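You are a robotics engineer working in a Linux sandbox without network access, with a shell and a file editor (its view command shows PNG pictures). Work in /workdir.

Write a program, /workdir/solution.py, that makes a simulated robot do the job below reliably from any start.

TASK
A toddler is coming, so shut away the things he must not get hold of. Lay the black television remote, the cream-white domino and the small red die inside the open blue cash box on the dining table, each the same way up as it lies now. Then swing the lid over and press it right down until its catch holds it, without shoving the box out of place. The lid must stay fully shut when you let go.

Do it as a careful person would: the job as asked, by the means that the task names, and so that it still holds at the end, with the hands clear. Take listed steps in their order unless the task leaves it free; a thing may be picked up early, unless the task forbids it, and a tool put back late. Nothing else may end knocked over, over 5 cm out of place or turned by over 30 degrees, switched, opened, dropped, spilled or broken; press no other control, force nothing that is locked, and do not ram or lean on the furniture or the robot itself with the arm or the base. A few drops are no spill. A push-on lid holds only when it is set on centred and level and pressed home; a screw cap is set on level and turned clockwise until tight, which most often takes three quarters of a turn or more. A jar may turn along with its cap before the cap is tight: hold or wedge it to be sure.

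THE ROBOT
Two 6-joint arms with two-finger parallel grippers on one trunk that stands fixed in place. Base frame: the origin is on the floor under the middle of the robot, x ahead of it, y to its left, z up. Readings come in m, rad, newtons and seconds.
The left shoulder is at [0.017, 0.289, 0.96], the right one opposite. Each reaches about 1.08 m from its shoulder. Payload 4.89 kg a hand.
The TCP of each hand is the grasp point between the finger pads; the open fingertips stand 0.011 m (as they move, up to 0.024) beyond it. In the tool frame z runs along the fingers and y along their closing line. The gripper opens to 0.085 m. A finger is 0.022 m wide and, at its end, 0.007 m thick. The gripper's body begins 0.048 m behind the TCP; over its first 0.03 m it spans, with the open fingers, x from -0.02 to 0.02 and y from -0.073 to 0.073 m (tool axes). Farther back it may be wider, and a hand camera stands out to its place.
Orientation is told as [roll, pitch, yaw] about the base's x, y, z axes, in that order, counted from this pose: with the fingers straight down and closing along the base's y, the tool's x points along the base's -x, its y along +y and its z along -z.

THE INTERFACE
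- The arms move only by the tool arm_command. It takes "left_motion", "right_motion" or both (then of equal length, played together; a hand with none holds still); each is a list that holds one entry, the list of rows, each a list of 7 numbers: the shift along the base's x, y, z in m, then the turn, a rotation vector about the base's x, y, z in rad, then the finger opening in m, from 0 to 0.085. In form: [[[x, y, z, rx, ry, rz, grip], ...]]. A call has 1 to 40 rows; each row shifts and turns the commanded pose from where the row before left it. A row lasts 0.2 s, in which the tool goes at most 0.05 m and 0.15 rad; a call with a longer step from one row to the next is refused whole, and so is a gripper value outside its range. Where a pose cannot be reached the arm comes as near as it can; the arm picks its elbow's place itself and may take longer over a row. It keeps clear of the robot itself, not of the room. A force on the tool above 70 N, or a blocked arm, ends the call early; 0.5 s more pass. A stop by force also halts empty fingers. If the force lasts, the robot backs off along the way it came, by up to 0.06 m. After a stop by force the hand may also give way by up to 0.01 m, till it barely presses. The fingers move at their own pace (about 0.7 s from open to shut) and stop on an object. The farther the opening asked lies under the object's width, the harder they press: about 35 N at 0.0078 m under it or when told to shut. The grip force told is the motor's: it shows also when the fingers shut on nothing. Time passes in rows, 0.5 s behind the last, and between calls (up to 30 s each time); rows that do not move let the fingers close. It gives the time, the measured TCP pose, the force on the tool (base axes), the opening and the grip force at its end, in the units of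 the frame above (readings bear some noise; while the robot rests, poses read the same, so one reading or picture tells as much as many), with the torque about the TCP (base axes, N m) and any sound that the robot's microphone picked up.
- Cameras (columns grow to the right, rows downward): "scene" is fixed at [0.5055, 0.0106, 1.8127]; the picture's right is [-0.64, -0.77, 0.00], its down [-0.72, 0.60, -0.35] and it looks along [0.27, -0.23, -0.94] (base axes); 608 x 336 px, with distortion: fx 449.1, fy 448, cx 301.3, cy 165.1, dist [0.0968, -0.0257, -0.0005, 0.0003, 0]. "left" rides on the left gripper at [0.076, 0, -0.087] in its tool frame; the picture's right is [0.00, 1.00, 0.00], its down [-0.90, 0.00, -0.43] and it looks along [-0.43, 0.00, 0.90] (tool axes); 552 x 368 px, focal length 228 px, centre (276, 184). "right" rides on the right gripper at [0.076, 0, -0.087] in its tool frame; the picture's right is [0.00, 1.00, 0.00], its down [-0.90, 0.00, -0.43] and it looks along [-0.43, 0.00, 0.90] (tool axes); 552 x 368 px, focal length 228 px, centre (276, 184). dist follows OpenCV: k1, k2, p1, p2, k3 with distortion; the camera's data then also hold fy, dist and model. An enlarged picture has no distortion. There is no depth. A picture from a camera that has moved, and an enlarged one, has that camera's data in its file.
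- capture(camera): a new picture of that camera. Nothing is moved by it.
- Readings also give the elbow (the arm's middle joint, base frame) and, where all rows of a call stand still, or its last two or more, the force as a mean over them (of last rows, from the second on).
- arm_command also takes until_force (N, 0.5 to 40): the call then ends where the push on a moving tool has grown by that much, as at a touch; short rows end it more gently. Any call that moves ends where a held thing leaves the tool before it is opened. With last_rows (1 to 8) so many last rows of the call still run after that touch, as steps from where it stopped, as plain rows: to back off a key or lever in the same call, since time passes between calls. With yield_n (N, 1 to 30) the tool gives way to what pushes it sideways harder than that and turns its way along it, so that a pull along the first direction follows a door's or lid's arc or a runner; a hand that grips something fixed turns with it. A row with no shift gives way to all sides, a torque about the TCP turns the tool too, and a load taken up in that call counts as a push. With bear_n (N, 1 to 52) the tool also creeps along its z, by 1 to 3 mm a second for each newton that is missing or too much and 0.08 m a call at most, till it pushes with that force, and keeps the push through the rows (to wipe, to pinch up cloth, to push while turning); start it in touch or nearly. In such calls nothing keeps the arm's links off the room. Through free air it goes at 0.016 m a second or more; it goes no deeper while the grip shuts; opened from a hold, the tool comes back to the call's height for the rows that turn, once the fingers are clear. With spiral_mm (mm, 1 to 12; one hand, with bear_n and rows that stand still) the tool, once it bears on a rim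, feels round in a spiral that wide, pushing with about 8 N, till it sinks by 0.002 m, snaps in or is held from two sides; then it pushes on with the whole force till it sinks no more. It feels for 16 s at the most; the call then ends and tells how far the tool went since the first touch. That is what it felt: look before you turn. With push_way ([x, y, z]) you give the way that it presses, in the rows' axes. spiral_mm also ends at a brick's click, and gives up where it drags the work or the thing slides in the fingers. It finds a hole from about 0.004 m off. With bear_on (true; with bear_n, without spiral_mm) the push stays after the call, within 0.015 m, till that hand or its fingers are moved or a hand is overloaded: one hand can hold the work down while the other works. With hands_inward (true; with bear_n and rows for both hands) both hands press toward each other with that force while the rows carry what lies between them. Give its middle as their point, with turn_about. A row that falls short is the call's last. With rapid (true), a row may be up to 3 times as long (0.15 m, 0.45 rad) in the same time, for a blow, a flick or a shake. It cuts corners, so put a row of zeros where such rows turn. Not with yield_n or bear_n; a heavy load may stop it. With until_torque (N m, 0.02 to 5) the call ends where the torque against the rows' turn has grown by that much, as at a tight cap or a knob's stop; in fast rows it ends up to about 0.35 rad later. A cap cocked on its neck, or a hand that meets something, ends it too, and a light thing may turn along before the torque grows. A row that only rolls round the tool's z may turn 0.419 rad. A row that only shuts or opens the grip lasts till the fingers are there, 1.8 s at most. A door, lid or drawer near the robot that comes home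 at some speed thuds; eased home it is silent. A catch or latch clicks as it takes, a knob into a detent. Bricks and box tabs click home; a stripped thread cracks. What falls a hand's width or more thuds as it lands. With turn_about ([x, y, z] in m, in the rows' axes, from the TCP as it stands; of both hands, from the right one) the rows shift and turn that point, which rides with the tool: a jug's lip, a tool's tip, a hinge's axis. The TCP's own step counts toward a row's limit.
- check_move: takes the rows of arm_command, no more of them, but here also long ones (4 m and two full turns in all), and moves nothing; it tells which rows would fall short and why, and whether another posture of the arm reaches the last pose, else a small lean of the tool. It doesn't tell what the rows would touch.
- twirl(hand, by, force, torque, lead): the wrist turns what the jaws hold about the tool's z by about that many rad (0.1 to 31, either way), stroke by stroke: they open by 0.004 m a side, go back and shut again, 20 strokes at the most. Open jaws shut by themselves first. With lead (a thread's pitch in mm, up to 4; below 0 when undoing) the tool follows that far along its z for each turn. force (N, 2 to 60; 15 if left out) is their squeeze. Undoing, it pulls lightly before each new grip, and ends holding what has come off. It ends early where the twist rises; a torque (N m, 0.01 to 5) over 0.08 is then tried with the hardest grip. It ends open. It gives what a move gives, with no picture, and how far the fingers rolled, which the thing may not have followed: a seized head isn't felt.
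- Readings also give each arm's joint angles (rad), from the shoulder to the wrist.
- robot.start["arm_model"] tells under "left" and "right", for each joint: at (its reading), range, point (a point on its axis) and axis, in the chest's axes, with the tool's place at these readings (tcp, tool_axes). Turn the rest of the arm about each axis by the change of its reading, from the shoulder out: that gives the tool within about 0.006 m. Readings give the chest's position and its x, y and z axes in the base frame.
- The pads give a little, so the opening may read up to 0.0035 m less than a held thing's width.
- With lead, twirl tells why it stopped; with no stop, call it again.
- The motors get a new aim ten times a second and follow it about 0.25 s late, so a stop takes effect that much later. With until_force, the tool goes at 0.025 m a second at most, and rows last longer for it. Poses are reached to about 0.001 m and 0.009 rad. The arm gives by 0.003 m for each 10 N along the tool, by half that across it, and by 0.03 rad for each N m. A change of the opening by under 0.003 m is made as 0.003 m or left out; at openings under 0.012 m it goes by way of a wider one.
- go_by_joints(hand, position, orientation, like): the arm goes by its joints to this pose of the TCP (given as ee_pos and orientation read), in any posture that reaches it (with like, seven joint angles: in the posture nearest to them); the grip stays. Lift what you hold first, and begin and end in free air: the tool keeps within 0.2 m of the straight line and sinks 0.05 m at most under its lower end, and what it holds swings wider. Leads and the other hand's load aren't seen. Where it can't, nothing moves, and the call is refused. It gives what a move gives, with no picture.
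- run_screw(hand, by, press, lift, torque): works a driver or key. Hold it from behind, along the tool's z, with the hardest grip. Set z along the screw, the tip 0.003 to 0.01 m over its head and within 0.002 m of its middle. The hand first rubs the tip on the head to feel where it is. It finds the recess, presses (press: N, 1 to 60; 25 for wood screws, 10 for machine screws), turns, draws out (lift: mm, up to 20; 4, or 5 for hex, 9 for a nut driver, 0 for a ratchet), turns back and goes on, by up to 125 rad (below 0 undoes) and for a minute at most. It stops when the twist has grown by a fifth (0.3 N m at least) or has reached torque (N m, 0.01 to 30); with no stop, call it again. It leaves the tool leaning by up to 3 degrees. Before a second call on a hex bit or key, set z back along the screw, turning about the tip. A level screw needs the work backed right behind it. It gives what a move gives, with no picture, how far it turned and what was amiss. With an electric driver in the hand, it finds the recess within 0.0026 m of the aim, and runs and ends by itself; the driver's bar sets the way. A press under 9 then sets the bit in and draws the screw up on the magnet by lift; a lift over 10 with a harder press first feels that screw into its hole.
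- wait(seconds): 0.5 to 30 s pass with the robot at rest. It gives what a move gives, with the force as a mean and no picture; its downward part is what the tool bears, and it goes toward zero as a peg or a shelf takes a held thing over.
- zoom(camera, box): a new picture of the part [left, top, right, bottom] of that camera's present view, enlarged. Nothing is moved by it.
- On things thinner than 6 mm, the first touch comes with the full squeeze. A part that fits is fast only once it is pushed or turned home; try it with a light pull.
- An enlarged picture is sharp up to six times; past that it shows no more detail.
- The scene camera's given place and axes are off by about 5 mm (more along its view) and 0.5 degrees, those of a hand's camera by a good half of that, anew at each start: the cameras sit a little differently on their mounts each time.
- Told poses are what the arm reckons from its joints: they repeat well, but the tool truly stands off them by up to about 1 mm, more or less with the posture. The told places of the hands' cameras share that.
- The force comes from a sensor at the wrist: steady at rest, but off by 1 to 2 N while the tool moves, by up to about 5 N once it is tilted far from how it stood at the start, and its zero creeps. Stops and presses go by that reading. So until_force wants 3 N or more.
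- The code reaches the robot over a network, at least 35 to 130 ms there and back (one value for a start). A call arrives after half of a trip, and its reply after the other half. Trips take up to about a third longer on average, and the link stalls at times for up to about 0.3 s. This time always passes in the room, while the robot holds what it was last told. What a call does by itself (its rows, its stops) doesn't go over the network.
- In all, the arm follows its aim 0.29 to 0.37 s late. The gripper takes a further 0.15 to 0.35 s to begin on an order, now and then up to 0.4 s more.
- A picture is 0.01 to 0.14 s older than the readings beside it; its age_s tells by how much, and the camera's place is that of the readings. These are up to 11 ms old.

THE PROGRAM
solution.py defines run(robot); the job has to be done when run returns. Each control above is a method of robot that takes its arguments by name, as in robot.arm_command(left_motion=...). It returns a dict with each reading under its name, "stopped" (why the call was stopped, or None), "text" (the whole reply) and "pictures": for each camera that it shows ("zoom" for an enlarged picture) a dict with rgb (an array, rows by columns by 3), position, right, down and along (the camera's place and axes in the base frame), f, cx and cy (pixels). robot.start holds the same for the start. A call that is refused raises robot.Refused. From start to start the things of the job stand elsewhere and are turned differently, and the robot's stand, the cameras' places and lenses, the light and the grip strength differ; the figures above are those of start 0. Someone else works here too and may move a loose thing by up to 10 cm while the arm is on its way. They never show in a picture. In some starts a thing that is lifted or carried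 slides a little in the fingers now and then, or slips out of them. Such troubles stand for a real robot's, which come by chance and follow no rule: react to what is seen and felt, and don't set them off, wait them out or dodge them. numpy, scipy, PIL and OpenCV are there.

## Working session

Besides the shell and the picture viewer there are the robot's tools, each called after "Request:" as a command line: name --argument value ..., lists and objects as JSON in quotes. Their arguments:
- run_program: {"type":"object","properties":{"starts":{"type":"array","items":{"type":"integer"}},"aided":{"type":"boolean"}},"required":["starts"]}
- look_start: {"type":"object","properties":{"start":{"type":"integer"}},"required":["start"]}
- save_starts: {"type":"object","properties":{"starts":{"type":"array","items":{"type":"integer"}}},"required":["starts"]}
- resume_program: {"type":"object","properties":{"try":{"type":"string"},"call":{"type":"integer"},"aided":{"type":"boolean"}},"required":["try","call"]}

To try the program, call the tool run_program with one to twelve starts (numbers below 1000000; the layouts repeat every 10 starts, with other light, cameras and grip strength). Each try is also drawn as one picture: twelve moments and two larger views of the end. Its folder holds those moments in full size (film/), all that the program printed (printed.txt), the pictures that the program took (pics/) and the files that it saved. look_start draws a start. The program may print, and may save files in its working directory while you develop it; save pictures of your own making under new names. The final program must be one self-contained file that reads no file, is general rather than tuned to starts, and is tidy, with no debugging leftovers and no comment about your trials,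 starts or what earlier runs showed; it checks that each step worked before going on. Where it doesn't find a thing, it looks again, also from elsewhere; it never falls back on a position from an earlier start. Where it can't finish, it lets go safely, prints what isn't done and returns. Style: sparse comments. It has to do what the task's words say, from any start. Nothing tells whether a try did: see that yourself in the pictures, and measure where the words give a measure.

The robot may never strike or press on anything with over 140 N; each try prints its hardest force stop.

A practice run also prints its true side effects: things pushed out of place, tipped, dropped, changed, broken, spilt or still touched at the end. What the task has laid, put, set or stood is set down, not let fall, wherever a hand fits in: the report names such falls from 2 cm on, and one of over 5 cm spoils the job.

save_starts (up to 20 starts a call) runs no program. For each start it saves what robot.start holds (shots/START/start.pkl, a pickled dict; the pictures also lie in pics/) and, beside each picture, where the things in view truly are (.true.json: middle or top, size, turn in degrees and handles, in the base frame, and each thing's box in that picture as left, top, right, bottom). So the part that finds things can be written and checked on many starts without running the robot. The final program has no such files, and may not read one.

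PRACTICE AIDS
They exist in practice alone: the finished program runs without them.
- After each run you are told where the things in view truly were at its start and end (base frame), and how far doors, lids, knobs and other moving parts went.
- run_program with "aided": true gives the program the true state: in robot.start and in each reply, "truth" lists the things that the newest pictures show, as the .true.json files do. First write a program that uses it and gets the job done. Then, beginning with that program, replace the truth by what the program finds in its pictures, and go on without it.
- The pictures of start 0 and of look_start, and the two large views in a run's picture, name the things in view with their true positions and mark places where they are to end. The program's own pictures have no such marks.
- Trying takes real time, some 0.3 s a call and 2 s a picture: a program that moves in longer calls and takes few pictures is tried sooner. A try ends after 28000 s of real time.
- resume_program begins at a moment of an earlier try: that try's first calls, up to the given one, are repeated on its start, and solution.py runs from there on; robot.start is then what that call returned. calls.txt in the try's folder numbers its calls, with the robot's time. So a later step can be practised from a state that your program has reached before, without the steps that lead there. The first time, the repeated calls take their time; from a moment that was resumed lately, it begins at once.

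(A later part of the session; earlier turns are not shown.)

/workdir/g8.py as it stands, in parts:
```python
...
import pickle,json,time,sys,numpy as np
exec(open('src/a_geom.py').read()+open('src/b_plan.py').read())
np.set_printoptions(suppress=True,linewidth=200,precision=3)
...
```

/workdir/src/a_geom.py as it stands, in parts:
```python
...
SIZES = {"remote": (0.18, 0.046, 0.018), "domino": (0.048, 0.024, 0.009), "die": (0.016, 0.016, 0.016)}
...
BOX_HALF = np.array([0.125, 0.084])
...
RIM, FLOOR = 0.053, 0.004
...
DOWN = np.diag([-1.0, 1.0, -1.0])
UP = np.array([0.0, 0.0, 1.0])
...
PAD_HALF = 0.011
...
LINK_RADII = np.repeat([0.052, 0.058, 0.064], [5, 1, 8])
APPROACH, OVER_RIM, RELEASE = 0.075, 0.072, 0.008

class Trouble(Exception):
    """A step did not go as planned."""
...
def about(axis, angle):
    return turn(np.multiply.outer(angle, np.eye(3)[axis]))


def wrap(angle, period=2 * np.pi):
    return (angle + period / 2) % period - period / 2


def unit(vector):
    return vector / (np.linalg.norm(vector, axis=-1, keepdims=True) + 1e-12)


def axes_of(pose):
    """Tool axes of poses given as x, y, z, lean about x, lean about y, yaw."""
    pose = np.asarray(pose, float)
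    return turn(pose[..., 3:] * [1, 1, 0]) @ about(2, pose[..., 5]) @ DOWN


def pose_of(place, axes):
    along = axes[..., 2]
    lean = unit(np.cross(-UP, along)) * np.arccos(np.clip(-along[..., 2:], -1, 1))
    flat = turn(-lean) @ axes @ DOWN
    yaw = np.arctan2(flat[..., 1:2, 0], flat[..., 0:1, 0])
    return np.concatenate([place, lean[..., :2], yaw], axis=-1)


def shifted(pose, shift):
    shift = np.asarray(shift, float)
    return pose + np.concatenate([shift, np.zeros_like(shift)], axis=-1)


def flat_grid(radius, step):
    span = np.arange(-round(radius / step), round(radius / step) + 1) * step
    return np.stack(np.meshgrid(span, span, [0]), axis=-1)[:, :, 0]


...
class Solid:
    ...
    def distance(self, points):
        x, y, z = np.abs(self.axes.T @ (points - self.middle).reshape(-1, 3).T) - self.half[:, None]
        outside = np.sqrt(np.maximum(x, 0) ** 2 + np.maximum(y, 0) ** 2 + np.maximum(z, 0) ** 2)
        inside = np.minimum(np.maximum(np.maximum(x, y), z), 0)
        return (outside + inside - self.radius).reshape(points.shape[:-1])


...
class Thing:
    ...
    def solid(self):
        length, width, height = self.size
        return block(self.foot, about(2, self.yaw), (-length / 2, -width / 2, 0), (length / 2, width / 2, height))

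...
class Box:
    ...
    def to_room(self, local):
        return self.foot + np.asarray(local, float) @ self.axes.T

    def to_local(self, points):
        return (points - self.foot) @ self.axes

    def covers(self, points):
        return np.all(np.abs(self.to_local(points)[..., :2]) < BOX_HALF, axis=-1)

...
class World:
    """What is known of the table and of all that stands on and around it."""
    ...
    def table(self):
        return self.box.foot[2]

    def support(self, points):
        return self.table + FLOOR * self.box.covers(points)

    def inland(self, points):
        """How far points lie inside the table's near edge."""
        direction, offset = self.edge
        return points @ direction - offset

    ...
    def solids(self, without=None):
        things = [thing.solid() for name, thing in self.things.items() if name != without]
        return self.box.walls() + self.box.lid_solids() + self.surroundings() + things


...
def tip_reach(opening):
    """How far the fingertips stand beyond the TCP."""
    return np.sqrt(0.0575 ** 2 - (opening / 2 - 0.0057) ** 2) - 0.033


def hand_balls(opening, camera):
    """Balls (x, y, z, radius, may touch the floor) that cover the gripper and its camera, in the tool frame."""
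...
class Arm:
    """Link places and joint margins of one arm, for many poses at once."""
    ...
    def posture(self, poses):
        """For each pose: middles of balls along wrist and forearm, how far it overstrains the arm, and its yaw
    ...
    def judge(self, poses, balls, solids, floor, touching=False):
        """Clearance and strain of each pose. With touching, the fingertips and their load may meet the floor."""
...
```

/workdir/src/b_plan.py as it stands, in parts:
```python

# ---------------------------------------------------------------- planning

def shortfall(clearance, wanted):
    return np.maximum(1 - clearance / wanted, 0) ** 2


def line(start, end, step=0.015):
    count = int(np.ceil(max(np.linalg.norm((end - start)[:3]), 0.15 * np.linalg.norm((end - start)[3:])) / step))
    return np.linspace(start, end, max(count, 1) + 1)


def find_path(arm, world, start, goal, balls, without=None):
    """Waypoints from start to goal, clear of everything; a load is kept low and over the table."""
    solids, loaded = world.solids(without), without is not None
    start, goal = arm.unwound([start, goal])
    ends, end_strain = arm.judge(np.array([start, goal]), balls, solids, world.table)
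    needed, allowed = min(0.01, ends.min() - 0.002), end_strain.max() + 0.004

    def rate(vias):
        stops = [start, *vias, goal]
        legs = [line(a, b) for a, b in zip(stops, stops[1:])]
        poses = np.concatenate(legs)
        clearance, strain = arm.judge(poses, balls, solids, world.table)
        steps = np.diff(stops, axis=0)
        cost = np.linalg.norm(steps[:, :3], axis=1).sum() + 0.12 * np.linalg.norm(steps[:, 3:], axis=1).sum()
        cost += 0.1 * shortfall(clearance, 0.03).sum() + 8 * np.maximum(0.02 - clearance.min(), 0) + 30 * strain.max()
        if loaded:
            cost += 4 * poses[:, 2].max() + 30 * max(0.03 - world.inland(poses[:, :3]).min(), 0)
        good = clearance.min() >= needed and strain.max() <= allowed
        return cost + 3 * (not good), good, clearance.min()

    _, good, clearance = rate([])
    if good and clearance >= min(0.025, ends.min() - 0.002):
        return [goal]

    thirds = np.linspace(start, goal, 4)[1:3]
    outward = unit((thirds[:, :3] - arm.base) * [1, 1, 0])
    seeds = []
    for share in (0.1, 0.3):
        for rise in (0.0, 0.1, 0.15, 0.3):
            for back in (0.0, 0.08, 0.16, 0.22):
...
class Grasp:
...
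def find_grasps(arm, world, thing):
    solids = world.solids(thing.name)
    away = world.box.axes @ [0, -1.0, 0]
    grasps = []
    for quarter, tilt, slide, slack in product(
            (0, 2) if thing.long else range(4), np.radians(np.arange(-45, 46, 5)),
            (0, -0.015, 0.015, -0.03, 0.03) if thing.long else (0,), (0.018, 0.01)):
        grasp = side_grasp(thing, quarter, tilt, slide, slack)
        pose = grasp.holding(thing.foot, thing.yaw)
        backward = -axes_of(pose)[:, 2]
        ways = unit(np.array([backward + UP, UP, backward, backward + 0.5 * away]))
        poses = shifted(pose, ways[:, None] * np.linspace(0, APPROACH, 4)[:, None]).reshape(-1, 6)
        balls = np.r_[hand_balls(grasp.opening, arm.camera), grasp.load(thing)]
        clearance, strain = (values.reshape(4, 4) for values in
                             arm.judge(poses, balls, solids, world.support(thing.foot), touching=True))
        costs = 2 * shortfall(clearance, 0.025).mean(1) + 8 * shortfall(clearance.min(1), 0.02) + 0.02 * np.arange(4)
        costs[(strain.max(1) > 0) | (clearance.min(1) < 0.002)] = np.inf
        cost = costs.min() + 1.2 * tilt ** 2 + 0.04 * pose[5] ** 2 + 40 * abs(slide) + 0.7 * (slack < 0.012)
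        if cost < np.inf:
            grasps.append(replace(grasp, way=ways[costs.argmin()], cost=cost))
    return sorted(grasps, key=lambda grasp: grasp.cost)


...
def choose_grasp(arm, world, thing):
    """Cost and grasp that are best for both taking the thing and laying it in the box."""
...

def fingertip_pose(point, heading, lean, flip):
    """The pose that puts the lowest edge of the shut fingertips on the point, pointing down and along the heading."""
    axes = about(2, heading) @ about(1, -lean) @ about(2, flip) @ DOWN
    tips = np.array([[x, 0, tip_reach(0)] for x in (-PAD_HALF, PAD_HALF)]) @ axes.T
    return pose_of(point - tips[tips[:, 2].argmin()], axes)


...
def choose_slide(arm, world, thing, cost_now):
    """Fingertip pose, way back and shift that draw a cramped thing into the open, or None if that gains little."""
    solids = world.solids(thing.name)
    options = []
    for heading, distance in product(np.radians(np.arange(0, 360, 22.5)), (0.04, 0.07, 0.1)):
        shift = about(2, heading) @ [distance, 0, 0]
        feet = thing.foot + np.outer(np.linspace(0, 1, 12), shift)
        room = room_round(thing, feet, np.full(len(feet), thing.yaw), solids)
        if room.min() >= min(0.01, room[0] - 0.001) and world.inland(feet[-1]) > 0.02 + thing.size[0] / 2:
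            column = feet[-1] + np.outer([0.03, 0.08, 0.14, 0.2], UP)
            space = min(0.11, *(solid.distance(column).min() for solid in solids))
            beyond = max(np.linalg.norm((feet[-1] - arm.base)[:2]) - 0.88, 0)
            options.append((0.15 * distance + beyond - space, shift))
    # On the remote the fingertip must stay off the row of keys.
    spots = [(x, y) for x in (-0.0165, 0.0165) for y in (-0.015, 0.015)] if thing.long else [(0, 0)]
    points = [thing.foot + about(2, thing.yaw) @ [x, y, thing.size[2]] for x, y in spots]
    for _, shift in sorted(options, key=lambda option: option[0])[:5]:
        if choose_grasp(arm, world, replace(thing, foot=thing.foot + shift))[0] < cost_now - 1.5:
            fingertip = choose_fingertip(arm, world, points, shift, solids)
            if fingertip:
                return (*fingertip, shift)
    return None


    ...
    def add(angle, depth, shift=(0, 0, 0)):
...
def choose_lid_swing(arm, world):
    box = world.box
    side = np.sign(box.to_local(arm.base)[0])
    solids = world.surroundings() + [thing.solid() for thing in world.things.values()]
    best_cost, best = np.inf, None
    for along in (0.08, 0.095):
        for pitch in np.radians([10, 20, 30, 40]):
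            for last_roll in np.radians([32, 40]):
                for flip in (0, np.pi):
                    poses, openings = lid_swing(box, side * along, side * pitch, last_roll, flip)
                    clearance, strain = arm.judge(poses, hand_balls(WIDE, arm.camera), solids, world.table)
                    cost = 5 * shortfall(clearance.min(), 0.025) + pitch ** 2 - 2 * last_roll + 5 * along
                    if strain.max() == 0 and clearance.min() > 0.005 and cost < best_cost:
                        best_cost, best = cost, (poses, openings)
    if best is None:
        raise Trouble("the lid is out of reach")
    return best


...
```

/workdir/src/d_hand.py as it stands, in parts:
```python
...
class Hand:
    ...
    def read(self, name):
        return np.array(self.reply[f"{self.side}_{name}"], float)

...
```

View /workdir/v/a.png

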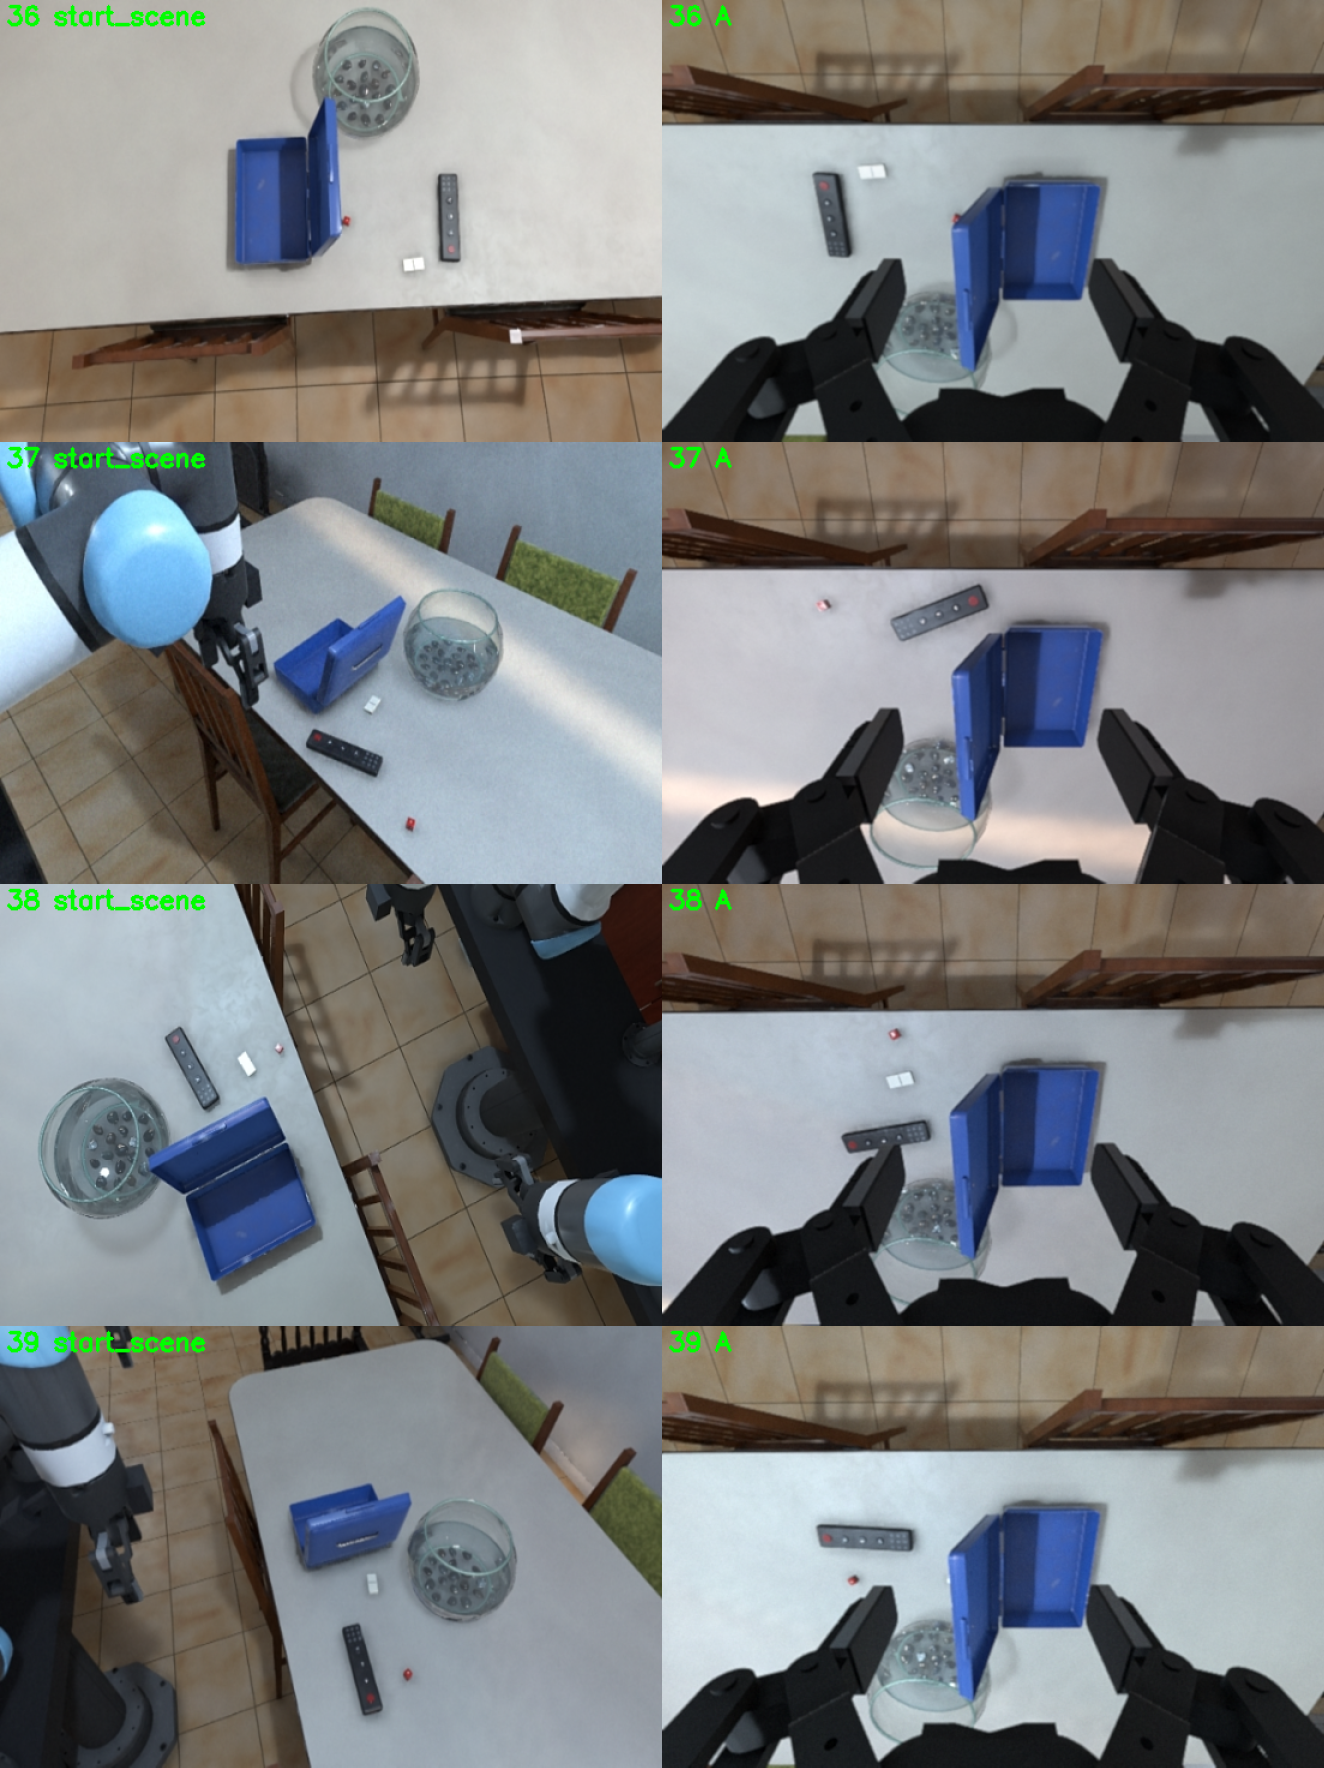

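```bash
cd /workdir && cp src/b_plan.py src_old/b_plan_v2.py && python - <<'EOF'
old=open('src/b_plan.py').read()
tail=old[old.index('def fingertip_pose'):]
head='''

# ---------------------------------------------------------------- planning

def shortfall(clearance, wanted):
    return np.maximum(1 - clearance / wanted, 0) ** 2


def line(start, end, step=0.015):
    count = int(np.ceil(max(np.linalg.norm((end - start)[:3]), 0.15 * np.linalg.norm((end - start)[3:])) / step))
    return np.linspace(start, end, max(count, 1) + 1)


@dataclass
class Grasp:
    """The tool's place and axes in the frame of the thing that it holds."""
    thing: Thing
    place: np.ndarray
    axes: np.ndarray
    width: float = 0.0
    opening: float = 0.0
    gap: float = 0.0
    cost: float = 0.0
    skew: float = 0.0
    kind: tuple = ()
    way: np.ndarray = None
    turned: "Grasp" = None

    def tool(self, lies):
        """The tool's poses for poses of the thing."""
        axes = axes_of(lies) @ DOWN
        return pose_of(lies[..., :3] + axes @ self.place, axes @ self.axes)

    def lie(self, pose):
        """The thing's pose for a pose of the tool."""
        axes = axes_of(pose) @ self.axes.T
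        return pose_of(pose[:3] - axes @ self.place, axes @ DOWN)

    def holding(self, foot, yaw):
        axes = about(2, yaw)
        return pose_of(foot + axes @ self.place, axes @ self.axes)

    def balls(self, arm, opening):
        """Balls that cover the hand and what it holds."""
        load = self.thing.balls() if self.thing else np.zeros((0, 4))
        load = np.c_[(load[:, :3] - self.place) @ self.axes, load[:, 3], np.ones(len(load))]
        return np.r_[hand_balls(opening, arm.camera), load]


EMPTY = Grasp(None, np.zeros(3), DOWN)


def detours(arm, world, start, goal, loaded):
    """First guesses at a path's vias: up and back toward the shoulder, or low round the near end of the box."""
    for share, rise, back, lean in product((0.1, 0.3), (0.0, 0.1, 0.15, 0.3), (0.0, 0.08, 0.16, 0.22), (0.0, 0.4)):
        vias = start + np.outer([share, 1 - share], goal - start)
        outward = unit((vias[:, :3] - arm.base) * [1, 1, 0])
        vias[:, 2] = np.maximum(vias[:, 2], world.table + rise)
        vias[:, :3] -= back * outward
        vias[:, 3:5] += lean * np.cross(outward, UP)[:, :2]
        yield vias
    box = world.box
    for gap, swing in product((0.045, 0.06, 0.075) if loaded else (), np.radians(np.arange(-180, 180, 15))):
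        vias = start + np.outer([0, 0.2, 0.9, 1], goal - start)
        local = box.to_local(vias[:, :3])
        local[:, 0], local[1:3, 2] = box.near_end(arm) * (BOX_HALF[0] + gap), CARRY
        vias[:, :3], vias[:, 5] = box.to_room(local), (start[5] + goal[5]) / 2 + swing
        yield vias


def find_path(arm, world, pose, goal, grasp, opening):
    """Stops, as poses of what is held, that lead clear of everything; a load stays level, low and over the table."""
    balls, solids = grasp.balls(arm, opening), world.solids(grasp.thing)
    ends, end_strain = arm.judge(np.array([pose, goal]), balls, solids, world.table)
    needed, allowed = min(0.01, ends.min() - 0.002), end_strain.max() + 0.004
    start, goal = grasp.lie(pose), grasp.lie(goal)
    yaws = arm.posture(grasp.tool(line(start, goal)))[2]
    goal[5] += yaws[-1] - np.unwrap(yaws)[-1]

    @lru_cache(None)
    def rate_leg(leg):
        lies = line(*np.reshape(leg, (2, 6)))
        clearance, strain = arm.judge(grasp.tool(lies), balls, solids, world.table)
        dislike = 1 + 7 * shortfall(clearance, 0.03)
        if grasp.thing:
            dislike += 20 * (lies[:, 2] - world.table) + 6 * shortfall(world.inland(lies[:, :3]), 0.06)
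            dislike += 8 * (lies[:, 3:5] ** 2).sum(1)
        change = lies[-1] - lies[0]
        cost = dislike.mean() * (np.linalg.norm(change[:3]) + 0.08 * np.linalg.norm(change[3:])) + 30 * strain.max()
        return cost + 8 * max(min(0.02, ends.min()) - clearance.min(), 0), clearance.min() < needed or strain.max() > allowed

    def rate(vias):
        stops = np.array([start, *vias, goal])
        costs, blocked = np.array([rate_leg(tuple(leg)) for leg in np.c_[stops[:-1], stops[1:]]]).T
        return costs.sum() + 0.03 * len(vias) + 3 * blocked.any(), blocked.any()

    def improve(vias, tries):
        for _ in range(tries if len(vias) else 0):
            first, last = np.sort(random.integers(len(vias), size=2))
            other = vias.copy()
            other[first:last + 1] += spread * random.normal(size=6) * (random.random(6) < 0.4) * random.uniform(0.05, 1.2)
            vias = min(vias, other, key=rate)
        for _ in range(len(vias)):
            vias = min([vias, *(np.delete(vias, k, axis=0) for k in range(len(vias)))], key=rate)
        return vias

    vias = np.zeros((0, 6))
    clearance = arm.judge(grasp.tool(line(start, goal)), balls, solids, world.table)[0]
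    if rate(vias)[1] or clearance.min() < min(0.025, ends.min() - 0.002):
        random, spread = np.random.default_rng(), np.array([0.03, 0.03, 0.025, 0.12, 0.12, 0.4])
        seeds = sorted(detours(arm, world, start, goal, grasp.thing), key=rate)
        vias = improve(min((improve(seed, 80) for seed in seeds[:5]), key=rate), 300)
    if rate(vias)[1]:
        raise Trouble("no free path")
    return np.array([start, *vias, goal])


def way_out(arm, world, pose, balls, solids):
    """Cost and direction of the best straight way between this pose and the free air."""
    backward = -axes_of(pose)[:, 2]
    ways = unit(np.array([backward + UP, UP, backward, backward - 0.5 * world.box.axes[:, 1]]))
    poses = shifted(pose, ways[:, None] * np.linspace(0, APPROACH, 4)[:, None]).reshape(-1, 6)
    clearance, strain = np.reshape(arm.judge(poses, balls, solids, world.support(pose[:3]), touching=True), (2, 4, 4))
    costs = 2 * shortfall(clearance, 0.025).mean(1) + 8 * shortfall(clearance.min(1), 0.02) + 0.02 * np.arange(4)
    costs += NEVER * ((strain.max(1) > 0) | (clearance.min(1) < 0.002))
    return costs.min(), ways[costs.argmin()]


def side_grasps(thing, awkward=False):
    """Pads flat on two opposite sides and the tool tilted about the closing line; awkward ones get at cramped things."""
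    height = thing.size[2]
    gap = min(height / 5, 0.004)
    across, back = np.meshgrid(np.linspace(-PAD_HALF, PAD_HALF, 23), np.linspace(0, 0.03, 31))
    for quarter, tilt, share, slack, skew in product(
            (0, 2) if thing.long else range(4),
            np.radians(np.arange(-60, 61, 7.5) if awkward else np.arange(-45, 46, 5)),
            (0, -0.5, 0.5, -1, 1) if thing.long else (0, -1, 1) if awkward else (0,), (0.018, 0.01),
            np.radians([0, -22, 22, 40] if awkward and thing.name == "die" else [0])):
        width, slide = thing.size[1 - quarter % 2], share * min(thing.size[quarter % 2] / 4, 0.03)
        heading, leaning = about(2, quarter * np.pi / 2), about(1, tilt) @ DOWN
        pad = np.c_[across.ravel(), 0 * back.ravel(), tip_reach(width) - back.ravel()] @ leaning.T
        rise = gap - pad[:, 2].min()
        place = [slide - pad[pad[:, 2] + rise < height, 0].mean(), 0, rise]
        opening = width * (np.cos(skew) + abs(np.sin(skew))) + slack
        cost = 1.2 * (tilt ** 2 + abs(share)) + 0.7 * (slack < 0.012) + 2 * abs(skew)
        yield Grasp(thing, heading @ place, heading @ leaning, width, opening, gap, cost, skew, (width, tilt, share))


def turning_grasps(die, face):
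    """Grasps that can turn the die by a quarter so that this face comes up, or to a side if it is underneath."""
    width, gap, quarter = die.size[0], 0.002, about(1, -np.pi / 2)
    middle = UP * width / 2
    for side, tilt, flip in product([face] if face < 5 else range(1, 5), np.radians([30, 45, 60]), (0, np.pi)):
        heading, axes = about(2, (side - 1) * np.pi / 2), about(1, tilt) @ about(2, flip) @ DOWN
        tip = np.array([PAD_HALF * np.cos(tilt) + gap - width / 2, 0, PAD_HALF * np.sin(tilt) + gap])
        place = tip - axes[:, 2] * tip_reach(width)
        turned = Grasp(die, middle + quarter @ (place - middle), quarter @ axes, width)
        cost = 2 * (tilt - np.pi / 4) ** 2 + 0.5 * (axes[2, 0] < 0)
        yield Grasp(die, heading @ place, heading @ axes, width, width + 0.018, gap, cost, turned=turned)


def usable(arm, world, grasps):
    """Those of the grasps that can be made where the thing lies, the best first."""
    rated = []
    for grasp in grasps:
        pose = grasp.holding(grasp.thing.foot, grasp.thing.yaw + grasp.skew)
        if arm.posture(pose[None])[1][0] == 0:
            cost, way = way_out(arm, world, pose, grasp.balls(arm, grasp.opening), world.solids(grasp.thing))
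            rated.append(replace(grasp, way=way, cost=grasp.cost + cost + 0.04 * pose[5] ** 2))
    return sorted((grasp for grasp in rated if grasp.cost < NEVER), key=lambda grasp: grasp.cost)


def room_round(thing, feet, yaws, solids):
    """How far the thing would be from the nearest solid in each of these places."""
    balls = thing.balls()
    points = feet[:, None] + balls[:, :3] @ about(2, yaws).transpose(0, 2, 1)
    return np.min([(solid.distance(points) - balls[:, 3]).min(1) for solid in solids], axis=0)


def rate_laying(arm, world, grasp, feet, yaws, wanted):
    """What it costs the hand to let go of the thing, or to take it, in each of these places."""
    poses = grasp.holding(feet, yaws)
    costs = np.full(len(poses), NEVER)
    near = np.flatnonzero(arm.posture(poses)[1] + arm.posture(shifted(poses, UP * OVER_RIM))[1] == 0)
    if len(near):
        balls = hand_balls(grasp.width + RELEASE, arm.camera)
        clearance = arm.judge(poses[near], balls, world.solids(grasp.thing), feet[0, 2], touching=True)[0]
        costs[near] = 6 * shortfall(clearance, wanted) + 1000 * np.maximum(0.002 - clearance, 0)
    return costs + 0.04 * poses[:, 5] ** 2


def find_slot(arm, world, grasp):
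    """The best place in the box for what this grasp holds, as cost and the thing as it would lie there."""
    box, thing, random = world.box, grasp.thing, np.random.default_rng(0)
    xs = np.arange(-0.02, 0.021, 0.005) if thing.long else np.arange(-0.1, 0.101, 0.015)
    yaws = np.radians([0, 180] if thing.long else np.arange(0, 360, 15))
    spots = np.stack(np.meshgrid(xs, np.arange(-0.06, 0.061, 0.008), yaws), axis=-1).reshape(-1, 3)
    for scale in (1.0, 0.6, 0.3, 0.0):
        feet, yaws = box.to_room(np.c_[spots[:, :2], np.full(len(spots), FLOOR)]), spots[:, 2] + box.yaw
        room = room_round(thing, feet, yaws, world.solids(thing))
        # The remote goes lengthwise toward the hinge, the small things go along the front.
        astray = np.maximum(spots[:, 1] + 0.01 if thing.long else 0.01 - spots[:, 1], 0)
        costs = 4 * shortfall(room, 0.018) + 1000 * np.maximum(0.003 - room, 0) + 40 * astray
        free = costs < 6
        costs[free] += rate_laying(arm, world, grasp, feet[free], yaws[free], 0.016)
        costs[~free] = NEVER
        best = costs.argmin()
        spots = np.repeat(spots[costs.argsort()[:6]], 30, axis=0)
        spots[1:] += scale * random.normal(size=spots[1:].shape) * [0.005, 0.003, 0.1 * (not thing.long)]
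    return costs[best] if costs[best] < 9 else NEVER, replace(thing, foot=feet[best], yaw=yaws[best])


def find_clearing(arm, world, grasp, sequels=()):
    """Like find_slot, but for an open place on the table from which one of the sequels can take the thing again."""
    thing, feet = grasp.thing, (world.box.foot + flat_grid(0.42, 0.03)).reshape(-1, 3)
    column = feet[:, None] + np.outer([0.03, 0.08, 0.14, 0.2], UP)
    space = np.min([solid.distance(column).min(1) for solid in world.solids(thing)], axis=0) - thing.size[0] / 2
    costs = 4 * shortfall(space, 0.14) + 6 * shortfall(world.inland(feet) - thing.size[0] / 2, 0.1)
    costs += 2 * np.linalg.norm(feet - thing.foot, axis=1) + 10 * np.maximum(np.linalg.norm(feet - arm.base, axis=1) - 0.9, 0)
    chosen = np.repeat(costs.argsort()[:20], 24)
    feet, yaws = feet[chosen], np.tile(np.radians(np.arange(0, 360, 15)), 20)
    costs = costs[chosen] + rate_laying(arm, world, grasp, feet, yaws, 0.025) + 0.1 * np.abs(wrap(yaws - thing.yaw))
    if sequels:
        costs += np.min([sequel.cost + rate_laying(arm, world, sequel, feet, yaws, 0.03) for sequel in sequels], axis=0)
    best = costs.argmin()
    return costs[best] if costs[best] < 12 else NEVER, replace(thing, foot=feet[best], yaw=yaws[best])


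@dataclass
class Move:
    cost: float = NEVER
    grasp: Grasp = None
    goal: Thing = None


def best_move(grasps, find_place, tries=12):
    """The cheapest pair of one of the grasps, which come the best first, and the place that it finds."""
    best, kinds = Move(), set()
    for grasp in grasps:
        if grasp.cost >= best.cost or len(kinds) == tries:
            break
        if (grasp.kind or id(grasp)) not in kinds:
            kinds.add(grasp.kind or id(grasp))
            cost, goal = find_place(grasp)
            best = min(best, Move(grasp.cost + cost, grasp, goal), key=lambda move: move.cost)
    return best


def plan_direct(arm, world, thing):
    return best_move(usable(arm, world, side_grasps(thing)), lambda grasp: find_slot(arm, world, grasp), 25)


def plan_stowing(arm, world, thing):
    """The move into the box or, where the thing lies cramped, one into the open."""
    direct = plan_direct(arm, world, thing)
    if direct.cost > 4.2:
        aside = best_move(usable(arm, world, side_grasps(thing, True)), lambda grasp: find_clearing(arm, world, grasp))
        if aside.grasp and max(aside.grasp.cost, plan_direct(arm, world, aside.goal).cost) < direct.cost - 1:
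            return aside
    return direct


def plan_turning(arm, world, die, face):
    """The move that turns this face of the die toward the top, or one to where that can be done."""
    turning = list(turning_grasps(die, face))
    move = best_move(usable(arm, world, turning), lambda grasp: find_clearing(arm, world, grasp.turned))
    if move.grasp and move.grasp.cost < 4:
        return move
    grasps = usable(arm, world, side_grasps(die)) or usable(arm, world, side_grasps(die, True))
    return best_move(grasps, lambda grasp: find_clearing(arm, world, grasp, turning), 4)


'''
open('src/b_plan.py','w').write(head+tail.replace("world.solids(thing.name)","world.solids(thing)").replace("choose_grasp(arm, world, replace(thing, foot=thing.foot + shift))[0]","plan_direct(arm, world, replace(thing, foot=thing.foot + shift)).cost").replace("np.sign(box.to_local(arm.base)[0])","box.near_end(arm)"))
s=open('src/a_geom.py').read()
s=s.replace("APPROACH, OVER_RIM, RELEASE = 0.075, 0.072, 0.008","APPROACH, CARRY, OVER_RIM, RELEASE = 0.075, 0.028, 0.074, 0.008\nNEVER = 1000.0")
s=s.replace('''        things = [thing.solid() for name, thing in self.things.items() if name != without]''','''        things = [thing.solid() for thing in self.things.values() if not without or thing.name != without.name]''')
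s=s.replace('''    def covers(self, points):''','''    def near_end(self, arm):
        return np.sign(self.to_local(arm.base)[0])

    def covers(self, points):''')
open('src/a_geom.py','w').write(s)
EOF
cat > t_plan.py <<'EOF'
import os; os.environ['OPENBLAS_NUM_THREADS']='1'
import sys,pickle,json,time,numpy as np
exec(compile(open('src/a_geom.py').read(),'src/a_geom.py','exec')); exec(compile(open('src/b_plan.py').read(),'src/b_plan.py','exec'))
NAMES={'television remote':'remote','domino':'domino','dice':'die'}
np.set_printoptions(suppress=True,linewidth=200)
def layout(s):
    st=pickle.load(open(f'shots/{s}/start.pkl','rb')); T={t['name']:t for t in json.load(open(f'shots/{s}/pics/000_scene.true.json'))['things']}
    arm=Arm(st,'right')
    c=T['cash box']['top']; box=Box(np.array([c[0],c[1],.79]),0.); world=World(box); world.edge=(np.array([1.,0,0]),c[0]-0.22); world.bowl=box.foot+[.23,-.23,0]
    for n,m in NAMES.items(): t=T[n]; world.things[m]=Thing(m,np.array([*t['centre'][:2],.79]),np.radians(t['yaw']),SIZES[m])
    return arm,world
def show(arm,world,mv,t1,label):
    g=mv.grasp; th=g.thing; box=world.box; held=g.turned or g
    pose=g.holding(th.foot,th.yaw+g.skew); goal=held.holding(mv.goal.foot,mv.goal.yaw); inb=box.covers(mv.goal.foot)
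    c1=arm.judge(pose[None],hand_balls(g.opening,arm.camera),world.solids(th),world.support(th.foot),True)[0][0]; c2=arm.judge(goal[None],held.balls(arm,g.width+.008),world.solids(th),.79+.004*inb,True)[0][0]
    t=time.time()
    try:
        st=find_path(arm,world,shifted(pose,g.way*min(CARRY/g.way[2],APPROACH) if not box.covers(th.foot) else g.way*APPROACH),shifted(goal,UP*(OVER_RIM if inb else CARRY)),held,g.width)
        ls=np.concatenate([line(a,b) for a,b in zip(st,st[1:])]); cl,sr=arm.judge(held.tool(ls),held.balls(arm,g.width),world.solids(th),world.table); d=np.linalg.norm(np.diff(ls[:,:3],axis=0),axis=1)
        p='n%d c%.3f s%.3f zmax%.3f zmean%.3f high%.2f len%.2f in%.3f lean%.0f'%(len(st),cl.min(),sr.max(),ls[:,2].max()-.79,(ls[1:,2]-.79)@d/d.sum(),d[ls[1:,2]>.84].sum(),d.sum(),world.inland(ls[:,:3]).min(),np.degrees(np.abs(ls[:,3:5]).max()))
    except Trouble as e: p='NO PATH'
    print(label,box.to_local(th.foot)[:2].round(2),'w%d o%d cost %.1f %.1f'%(g.width*1e3,g.opening*1e3,g.cost,mv.cost),np.degrees(pose[3:]).round(),'c%.3f'%c1,'box' if inb else 'TURN' if g.turned else 'ASIDE',box.to_local(mv.goal.foot)[:2].round(3),np.degrees(goal[3:]).round(),'c%.3f'%c2,'|',p,'t %.1f %.1f'%(t1,time.time()-t),flush=True)
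if __name__=='__main__':
  for s in range(int(sys.argv[1]),10,2):
    arm,world=layout(s)
    for n in SIZES:
      for k in range(3):
        t=time.time(); mv=plan_stowing(arm,world,world.things[n])
        if mv.grasp is None: print(s,n,'NONE'); break
        show(arm,world,mv,time.time()-t,f'{s} {n}'); world.things[n]=mv.goal
        if world.box.covers(mv.goal.foot): break
EOF
(python t_plan.py 0 > v/p0.txt 2>&1 &) ; python t_plan.py 1 > v/p1.txt 2>&1; sleep 15; cat v/p0.txt v/p1.txt
```

```text
0 remote [-0.05 -0.22] w46 o64 cost 0.4 3.0 [30. -4. 82.] c0.036 box [-0.022 -0.012] [ -0. -30.  -0.] c0.008 | n5 c0.016 s0.000 zmax0.094 zmean0.071 high0.38 len0.51 in0.035 lean10 t 0.8 1.5
0 domino [-0.14 -0.14] w24 o41 cost 1.6 3.6 [ 47.  37. -52.] c0.017 ASIDE [ 0.06 -0.42] [  58.  -16. -105.] c0.016 | n2 c0.027 s0.000 zmax0.028 zmean0.028 high0.00 len0.29 in0.110 lean0 t 1.4 0.0
0 domino [ 0.06 -0.42] w48 o66 cost 0.1 0.5 [ -4. -14. -15.] c0.042 box [-0.045  0.039] [-15.   0. -90.] c0.013 | n4 c0.021 s0.000 zmax0.078 zmean0.058 high0.37 len0.61 in0.036 lean4 t 0.7 1.4
0 die [-0.07 -0.35] w16 o34 cost 0.2 3.2 [-8. 24. 19.] c0.037 box [-0.095  0.042] [ 12.  22. -28.] c0.005 | n4 c0.023 s0.000 zmax0.117 zmean0.083 high0.43 len0.49 in0.036 lean23 t 0.8 1.3
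2 remote [-0.14 -0.34] w46 o64 cost 0.5 3.0 [ 25.  25. -45.] c0.036 box [-0.018 -0.006] [ -0. -35. 180.] c0.008 | n4 c0.014 s0.000 zmax0.257 zmean0.175 high0.58 len0.60 in0.087 lean7 t 0.9 1.7
2 domino NONE
2 die [ 0.1  -0.42] w16 o34 cost 0.1 0.8 [ -6.  -8. -40.] c0.035 box [-0.066  0.043] [-10.   1. -94.] c0.011 | n5 c0.024 s0.000 zmax0.079 zmean0.048 high0.18 len0.67 in0.051 lean1 t 0.8 1.5
4 remote [-0.03 -0.28] w46 o64 cost 0.6 6.7 [  2.   4. -27.] c0.044 box [-0.013 -0.022] [ 0.  5. -0.] c0.001 | n4 c0.020 s0.000 zmax0.254 zmean0.173 high0.53 len0.54 in0.156 lean2 t 1.9 1.5
4 domino [-0.14 -0.16] w48 o66 cost 0.9 2.3 [12. -8. 56.] c0.015 box [-0.05   0.034] [-15.  -4. -76.] c0.008 | n4 c0.019 s0.000 zmax0.082 zmean0.070 high0.23 len0.28 in0.049 lean2 t 0.3 1.3
4 die [ 0.05 -0.37] w16 o34 cost 0.2 3.3 [ 20.   0. -89.] c0.039 box [-0.096  0.034] [  9.  18. -27.] c0.006 | n4 c0.018 s0.000 zmax0.078 zmean0.046 high0.22 len0.56 in0.034 lean22 t 0.7 1.3
6 remote [-0.05 -0.42] w46 o64 cost 0.8 1.4 [ -2. -25.  -4.] c0.038 box [-0.016 -0.008] [ -0. -25.  -0.] c0.012 | n4 c0.020 s0.000 zmax0.263 zmean0.166 high0.58 len0.61 in0.168 lean1 t 0.6 1.5
6 domino [-0.14 -0.32] w48 o66 cost 0.0 1.6 [-1. 10.  4.] c0.043 box [-0.05   0.042] [-10.  -1.  95.] c0.009 | n3 c0.017 s0.000 zmax0.091 zmean0.071 high0.36 len0.44 in0.030 lean22 t 0.8 1.3
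6 die [-0.04 -0.17] w16 o34 cost 0.6 3.5 [ 37. -15.  68.] c0.031 box [0.009 0.048] [ 27. -29.  43.] c0.005 | n4 c0.004 s0.000 zmax0.090 zmean0.075 high0.40 len0.45 in0.046 lean9 t 0.5 1.3
8 remote [ 0.03 -0.32] w46 o64 cost 0.5 3.0 [ 30.   5. 100.] c0.036 box [-0.022 -0.012] [ -0. -30.  -0.] c0.008 | n4 c0.019 s0.000 zmax0.256 zmean0.175 high0.57 len0.58 in0.198 lean5 t 0.8 1.5
8 domino [-0.09 -0.27] w48 o66 cost 0.1 0.5 [-3. 15. 12.] c0.042 box [-0.045  0.039] [-15.   0.  90.] c0.013 | n4 c0.021 s0.000 zmax0.078 zmean0.061 high0.28 len0.42 in0.032 lean19 t 0.8 1.3
8 die [-0.18 -0.27] w16 o34 cost 0.2 3.3 [-11.  22.  26.] c0.021 box [-0.094  0.042] [ 12.  22. -28.] c0.005 | n4 c0.020 s0.000 zmax0.078 zmean0.058 high0.23 len0.34 in0.043 lean26 t 0.8 1.3
1 remote [ 0.   -0.29] w46 o64 cost 0.0 0.6 [  0.  -0. -53.] c0.038 ASIDE [-0.03 -0.42] [  0.  -0. -45.] c0.042 | n2 c0.026 s0.000 zmax0.028 zmean0.028 high0.00 len0.14 in0.190 lean0 t 1.9 0.0
1 remote [-0.03 -0.42] w46 o64 cost 0.4 5.7 [-21. -21. -45.] c0.034 box [-0.026 -0.015] [  0. -30.   0.] c0.004 | n4 c0.020 s0.000 zmax0.266 zmean0.174 high0.62 len0.63 in0.157 lean1 t 1.9 1.5
1 domino [-0.01 -0.14] w24 o41 cost 0.6 3.0 [35.  3. 95.] c0.022 box [-0.054  0.044] [ 21. -28.  38.] c0.007 | n4 c0.020 s0.000 zmax0.084 zmean0.071 high0.39 len0.46 in0.044 lean4 t 0.3 1.3
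1 die [-0.13 -0.17] w16 o34 cost 0.4 0.8 [ 21.   7. 108.] c0.025 ASIDE [-0.09 -0.3 ] [22. -6. 75.] c0.037 | n2 c0.021 s0.000 zmax0.028 zmean0.028 high0.00 len0.13 in0.094 lean0 t 2.9 0.0
1 die [-0.09 -0.3 ] w16 o34 cost 0.7 3.7 [  39.  -10. -105.] c0.031 box [-0.005  0.047] [  27.  -30. -138.] c0.006 | n4 c0.002 s0.000 zmax0.078 zmean0.065 high0.39 len0.49 in0.046 lean6 t 0.8 1.4
3 remote [-0.04 -0.34] w46 o64 cost 0.5 3.0 [34. -9. 75.] c0.036 box [-0.021 -0.011] [  0. -35.   0.] c0.008 | n4 c0.017 s0.000 zmax0.256 zmean0.170 high0.56 len0.58 in0.176 lean1 t 0.9 1.5
3 domino [-0.18 -0.26] w24 o41 cost 0.1 2.4 [  8.   7. -49.] c0.022 box [-0.062  0.045] [-10.  -0.  91.] c0.008 | n4 c0.023 s0.000 zmax0.078 zmean0.061 high0.24 len0.36 in0.038 lean17 t 0.8 1.4
3 die [ 0.07 -0.32] w16 o34 cost 0.0 0.2 [ 0. -0. 10.] c0.020 ASIDE [ 0.   -0.39] [ 0. -0. 15.] c0.041 | n2 c0.027 s0.000 zmax0.028 zmean0.028 high0.00 len0.10 in0.220 lean0 t 2.3 0.0
3 die [ 0.   -0.39] w16 o34 cost 0.7 2.4 [ 39.  10. -75.] c0.031 box [-0.011  0.05 ] [  28.  -28. -135.] c0.008 | n4 c0.005 s0.000 zmax0.078 zmean0.061 high0.44 len0.62 in0.050 lean2 t 0.8 1.4
5 remote [-0.13 -0.26] w46 o64 cost 0.4 2.9 [-2. 35.  4.] c0.035 box [-0.018 -0.007] [ -0. -35. 180.] c0.008 | n4 c0.014 s0.000 zmax0.258 zmean0.176 high0.56 len0.58 in0.100 lean11 t 0.6 1.6
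5 domino [-0.1  -0.34] w48 o66 cost 0.1 3.4 [ -8.  -7. -49.] c0.031 box [-0.055  0.045] [-10.  -1. -82.] c0.005 | n4 c0.025 s0.000 zmax0.081 zmean0.061 high0.29 len0.46 in0.048 lean3 t 0.8 1.5
5 die [-0.08 -0.4 ] w16 o34 cost 0.6 3.4 [ 38.  12. -73.] c0.031 box [-0.006  0.049] [  26.  -30. -139.] c0.006 | n4 c0.002 s0.000 zmax0.078 zmean0.056 high0.35 len0.59 in0.051 lean4 t 0.8 1.5
7 remote [-0.14 -0.2 ] w46 o64 cost 1.1 1.5 [ 28.  11. 111.] c0.038 box [-0.014 -0.007] [  0. -30.   0.] c0.013 | n5 c0.019 s0.000 zmax0.089 zmean0.076 high0.32 len0.38 in0.036 lean6 t 0.8 1.5
7 domino [ 0.01 -0.16] w48 o66 cost 0.8 1.3 [ 29.   6. 102.] c0.020 ASIDE [-0.03 -0.3 ] [29. -8. 75.] c0.034 | n2 c0.018 s0.000 zmax0.028 zmean0.028 high0.00 len0.13 in0.190 lean0 t 1.4 0.0
7 domino [-0.03 -0.3 ] w48 o66 cost 0.1 1.1 [-10.   3.  75.] c0.043 box [-0.049  0.044] [-10.   0.  90.] c0.010 | n4 c0.018 s0.000 zmax0.099 zmean0.079 high0.44 len0.50 in0.033 lean17 t 0.8 1.3
7 die [-0.16 -0.4 ] w16 o34 cost 0.6 3.2 [-14.  38.  20.] c0.031 box [0.001 0.049] [  25.  -31. -141.] c0.006 | n4 c0.004 s0.000 zmax0.081 zmean0.063 high0.41 len0.57 in0.049 lean2 t 0.9 1.5
9 remote [-0.06 -0.34] w46 o64 cost 0.4 2.9 [30. -2. 86.] c0.038 box [-0.022 -0.011] [ -0. -30.  -0.] c0.008 | n4 c0.019 s0.000 zmax0.252 zmean0.170 high0.56 len0.57 in0.154 lean3 t 0.8 1.5
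9 domino [ 0.04 -0.17] w24 o41 cost 1.5 2.2 [  51.  -13. -104.] c0.017 ASIDE [-0.09 -0.3 ] [ 51.  14. -75.] c0.021 | n2 c0.022 s0.000 zmax0.028 zmean0.028 high0.00 len0.17 in0.130 lean0 t 1.5 0.0
9 domino [-0.09 -0.3 ] w48 o66 cost 0.1 0.6 [-4. 14. 15.] c0.042 box [-0.047  0.04 ] [-15.   0.  90.] c0.013 | n4 c0.021 s0.000 zmax0.098 zmean0.080 high0.41 len0.46 in0.028 lean15 t 0.9 1.3
9 die [ 0.03 -0.39] w16 o34 cost 0.8 3.2 [-37. -15. 112.] c0.027 box [0.003 0.046] [  25.  -31. -142.] c0.007 | n4 c0.005 s0.000 zmax0.226 zmean0.141 high0.66 len0.70 in0.045 lean14 t 0.8 1.5
```

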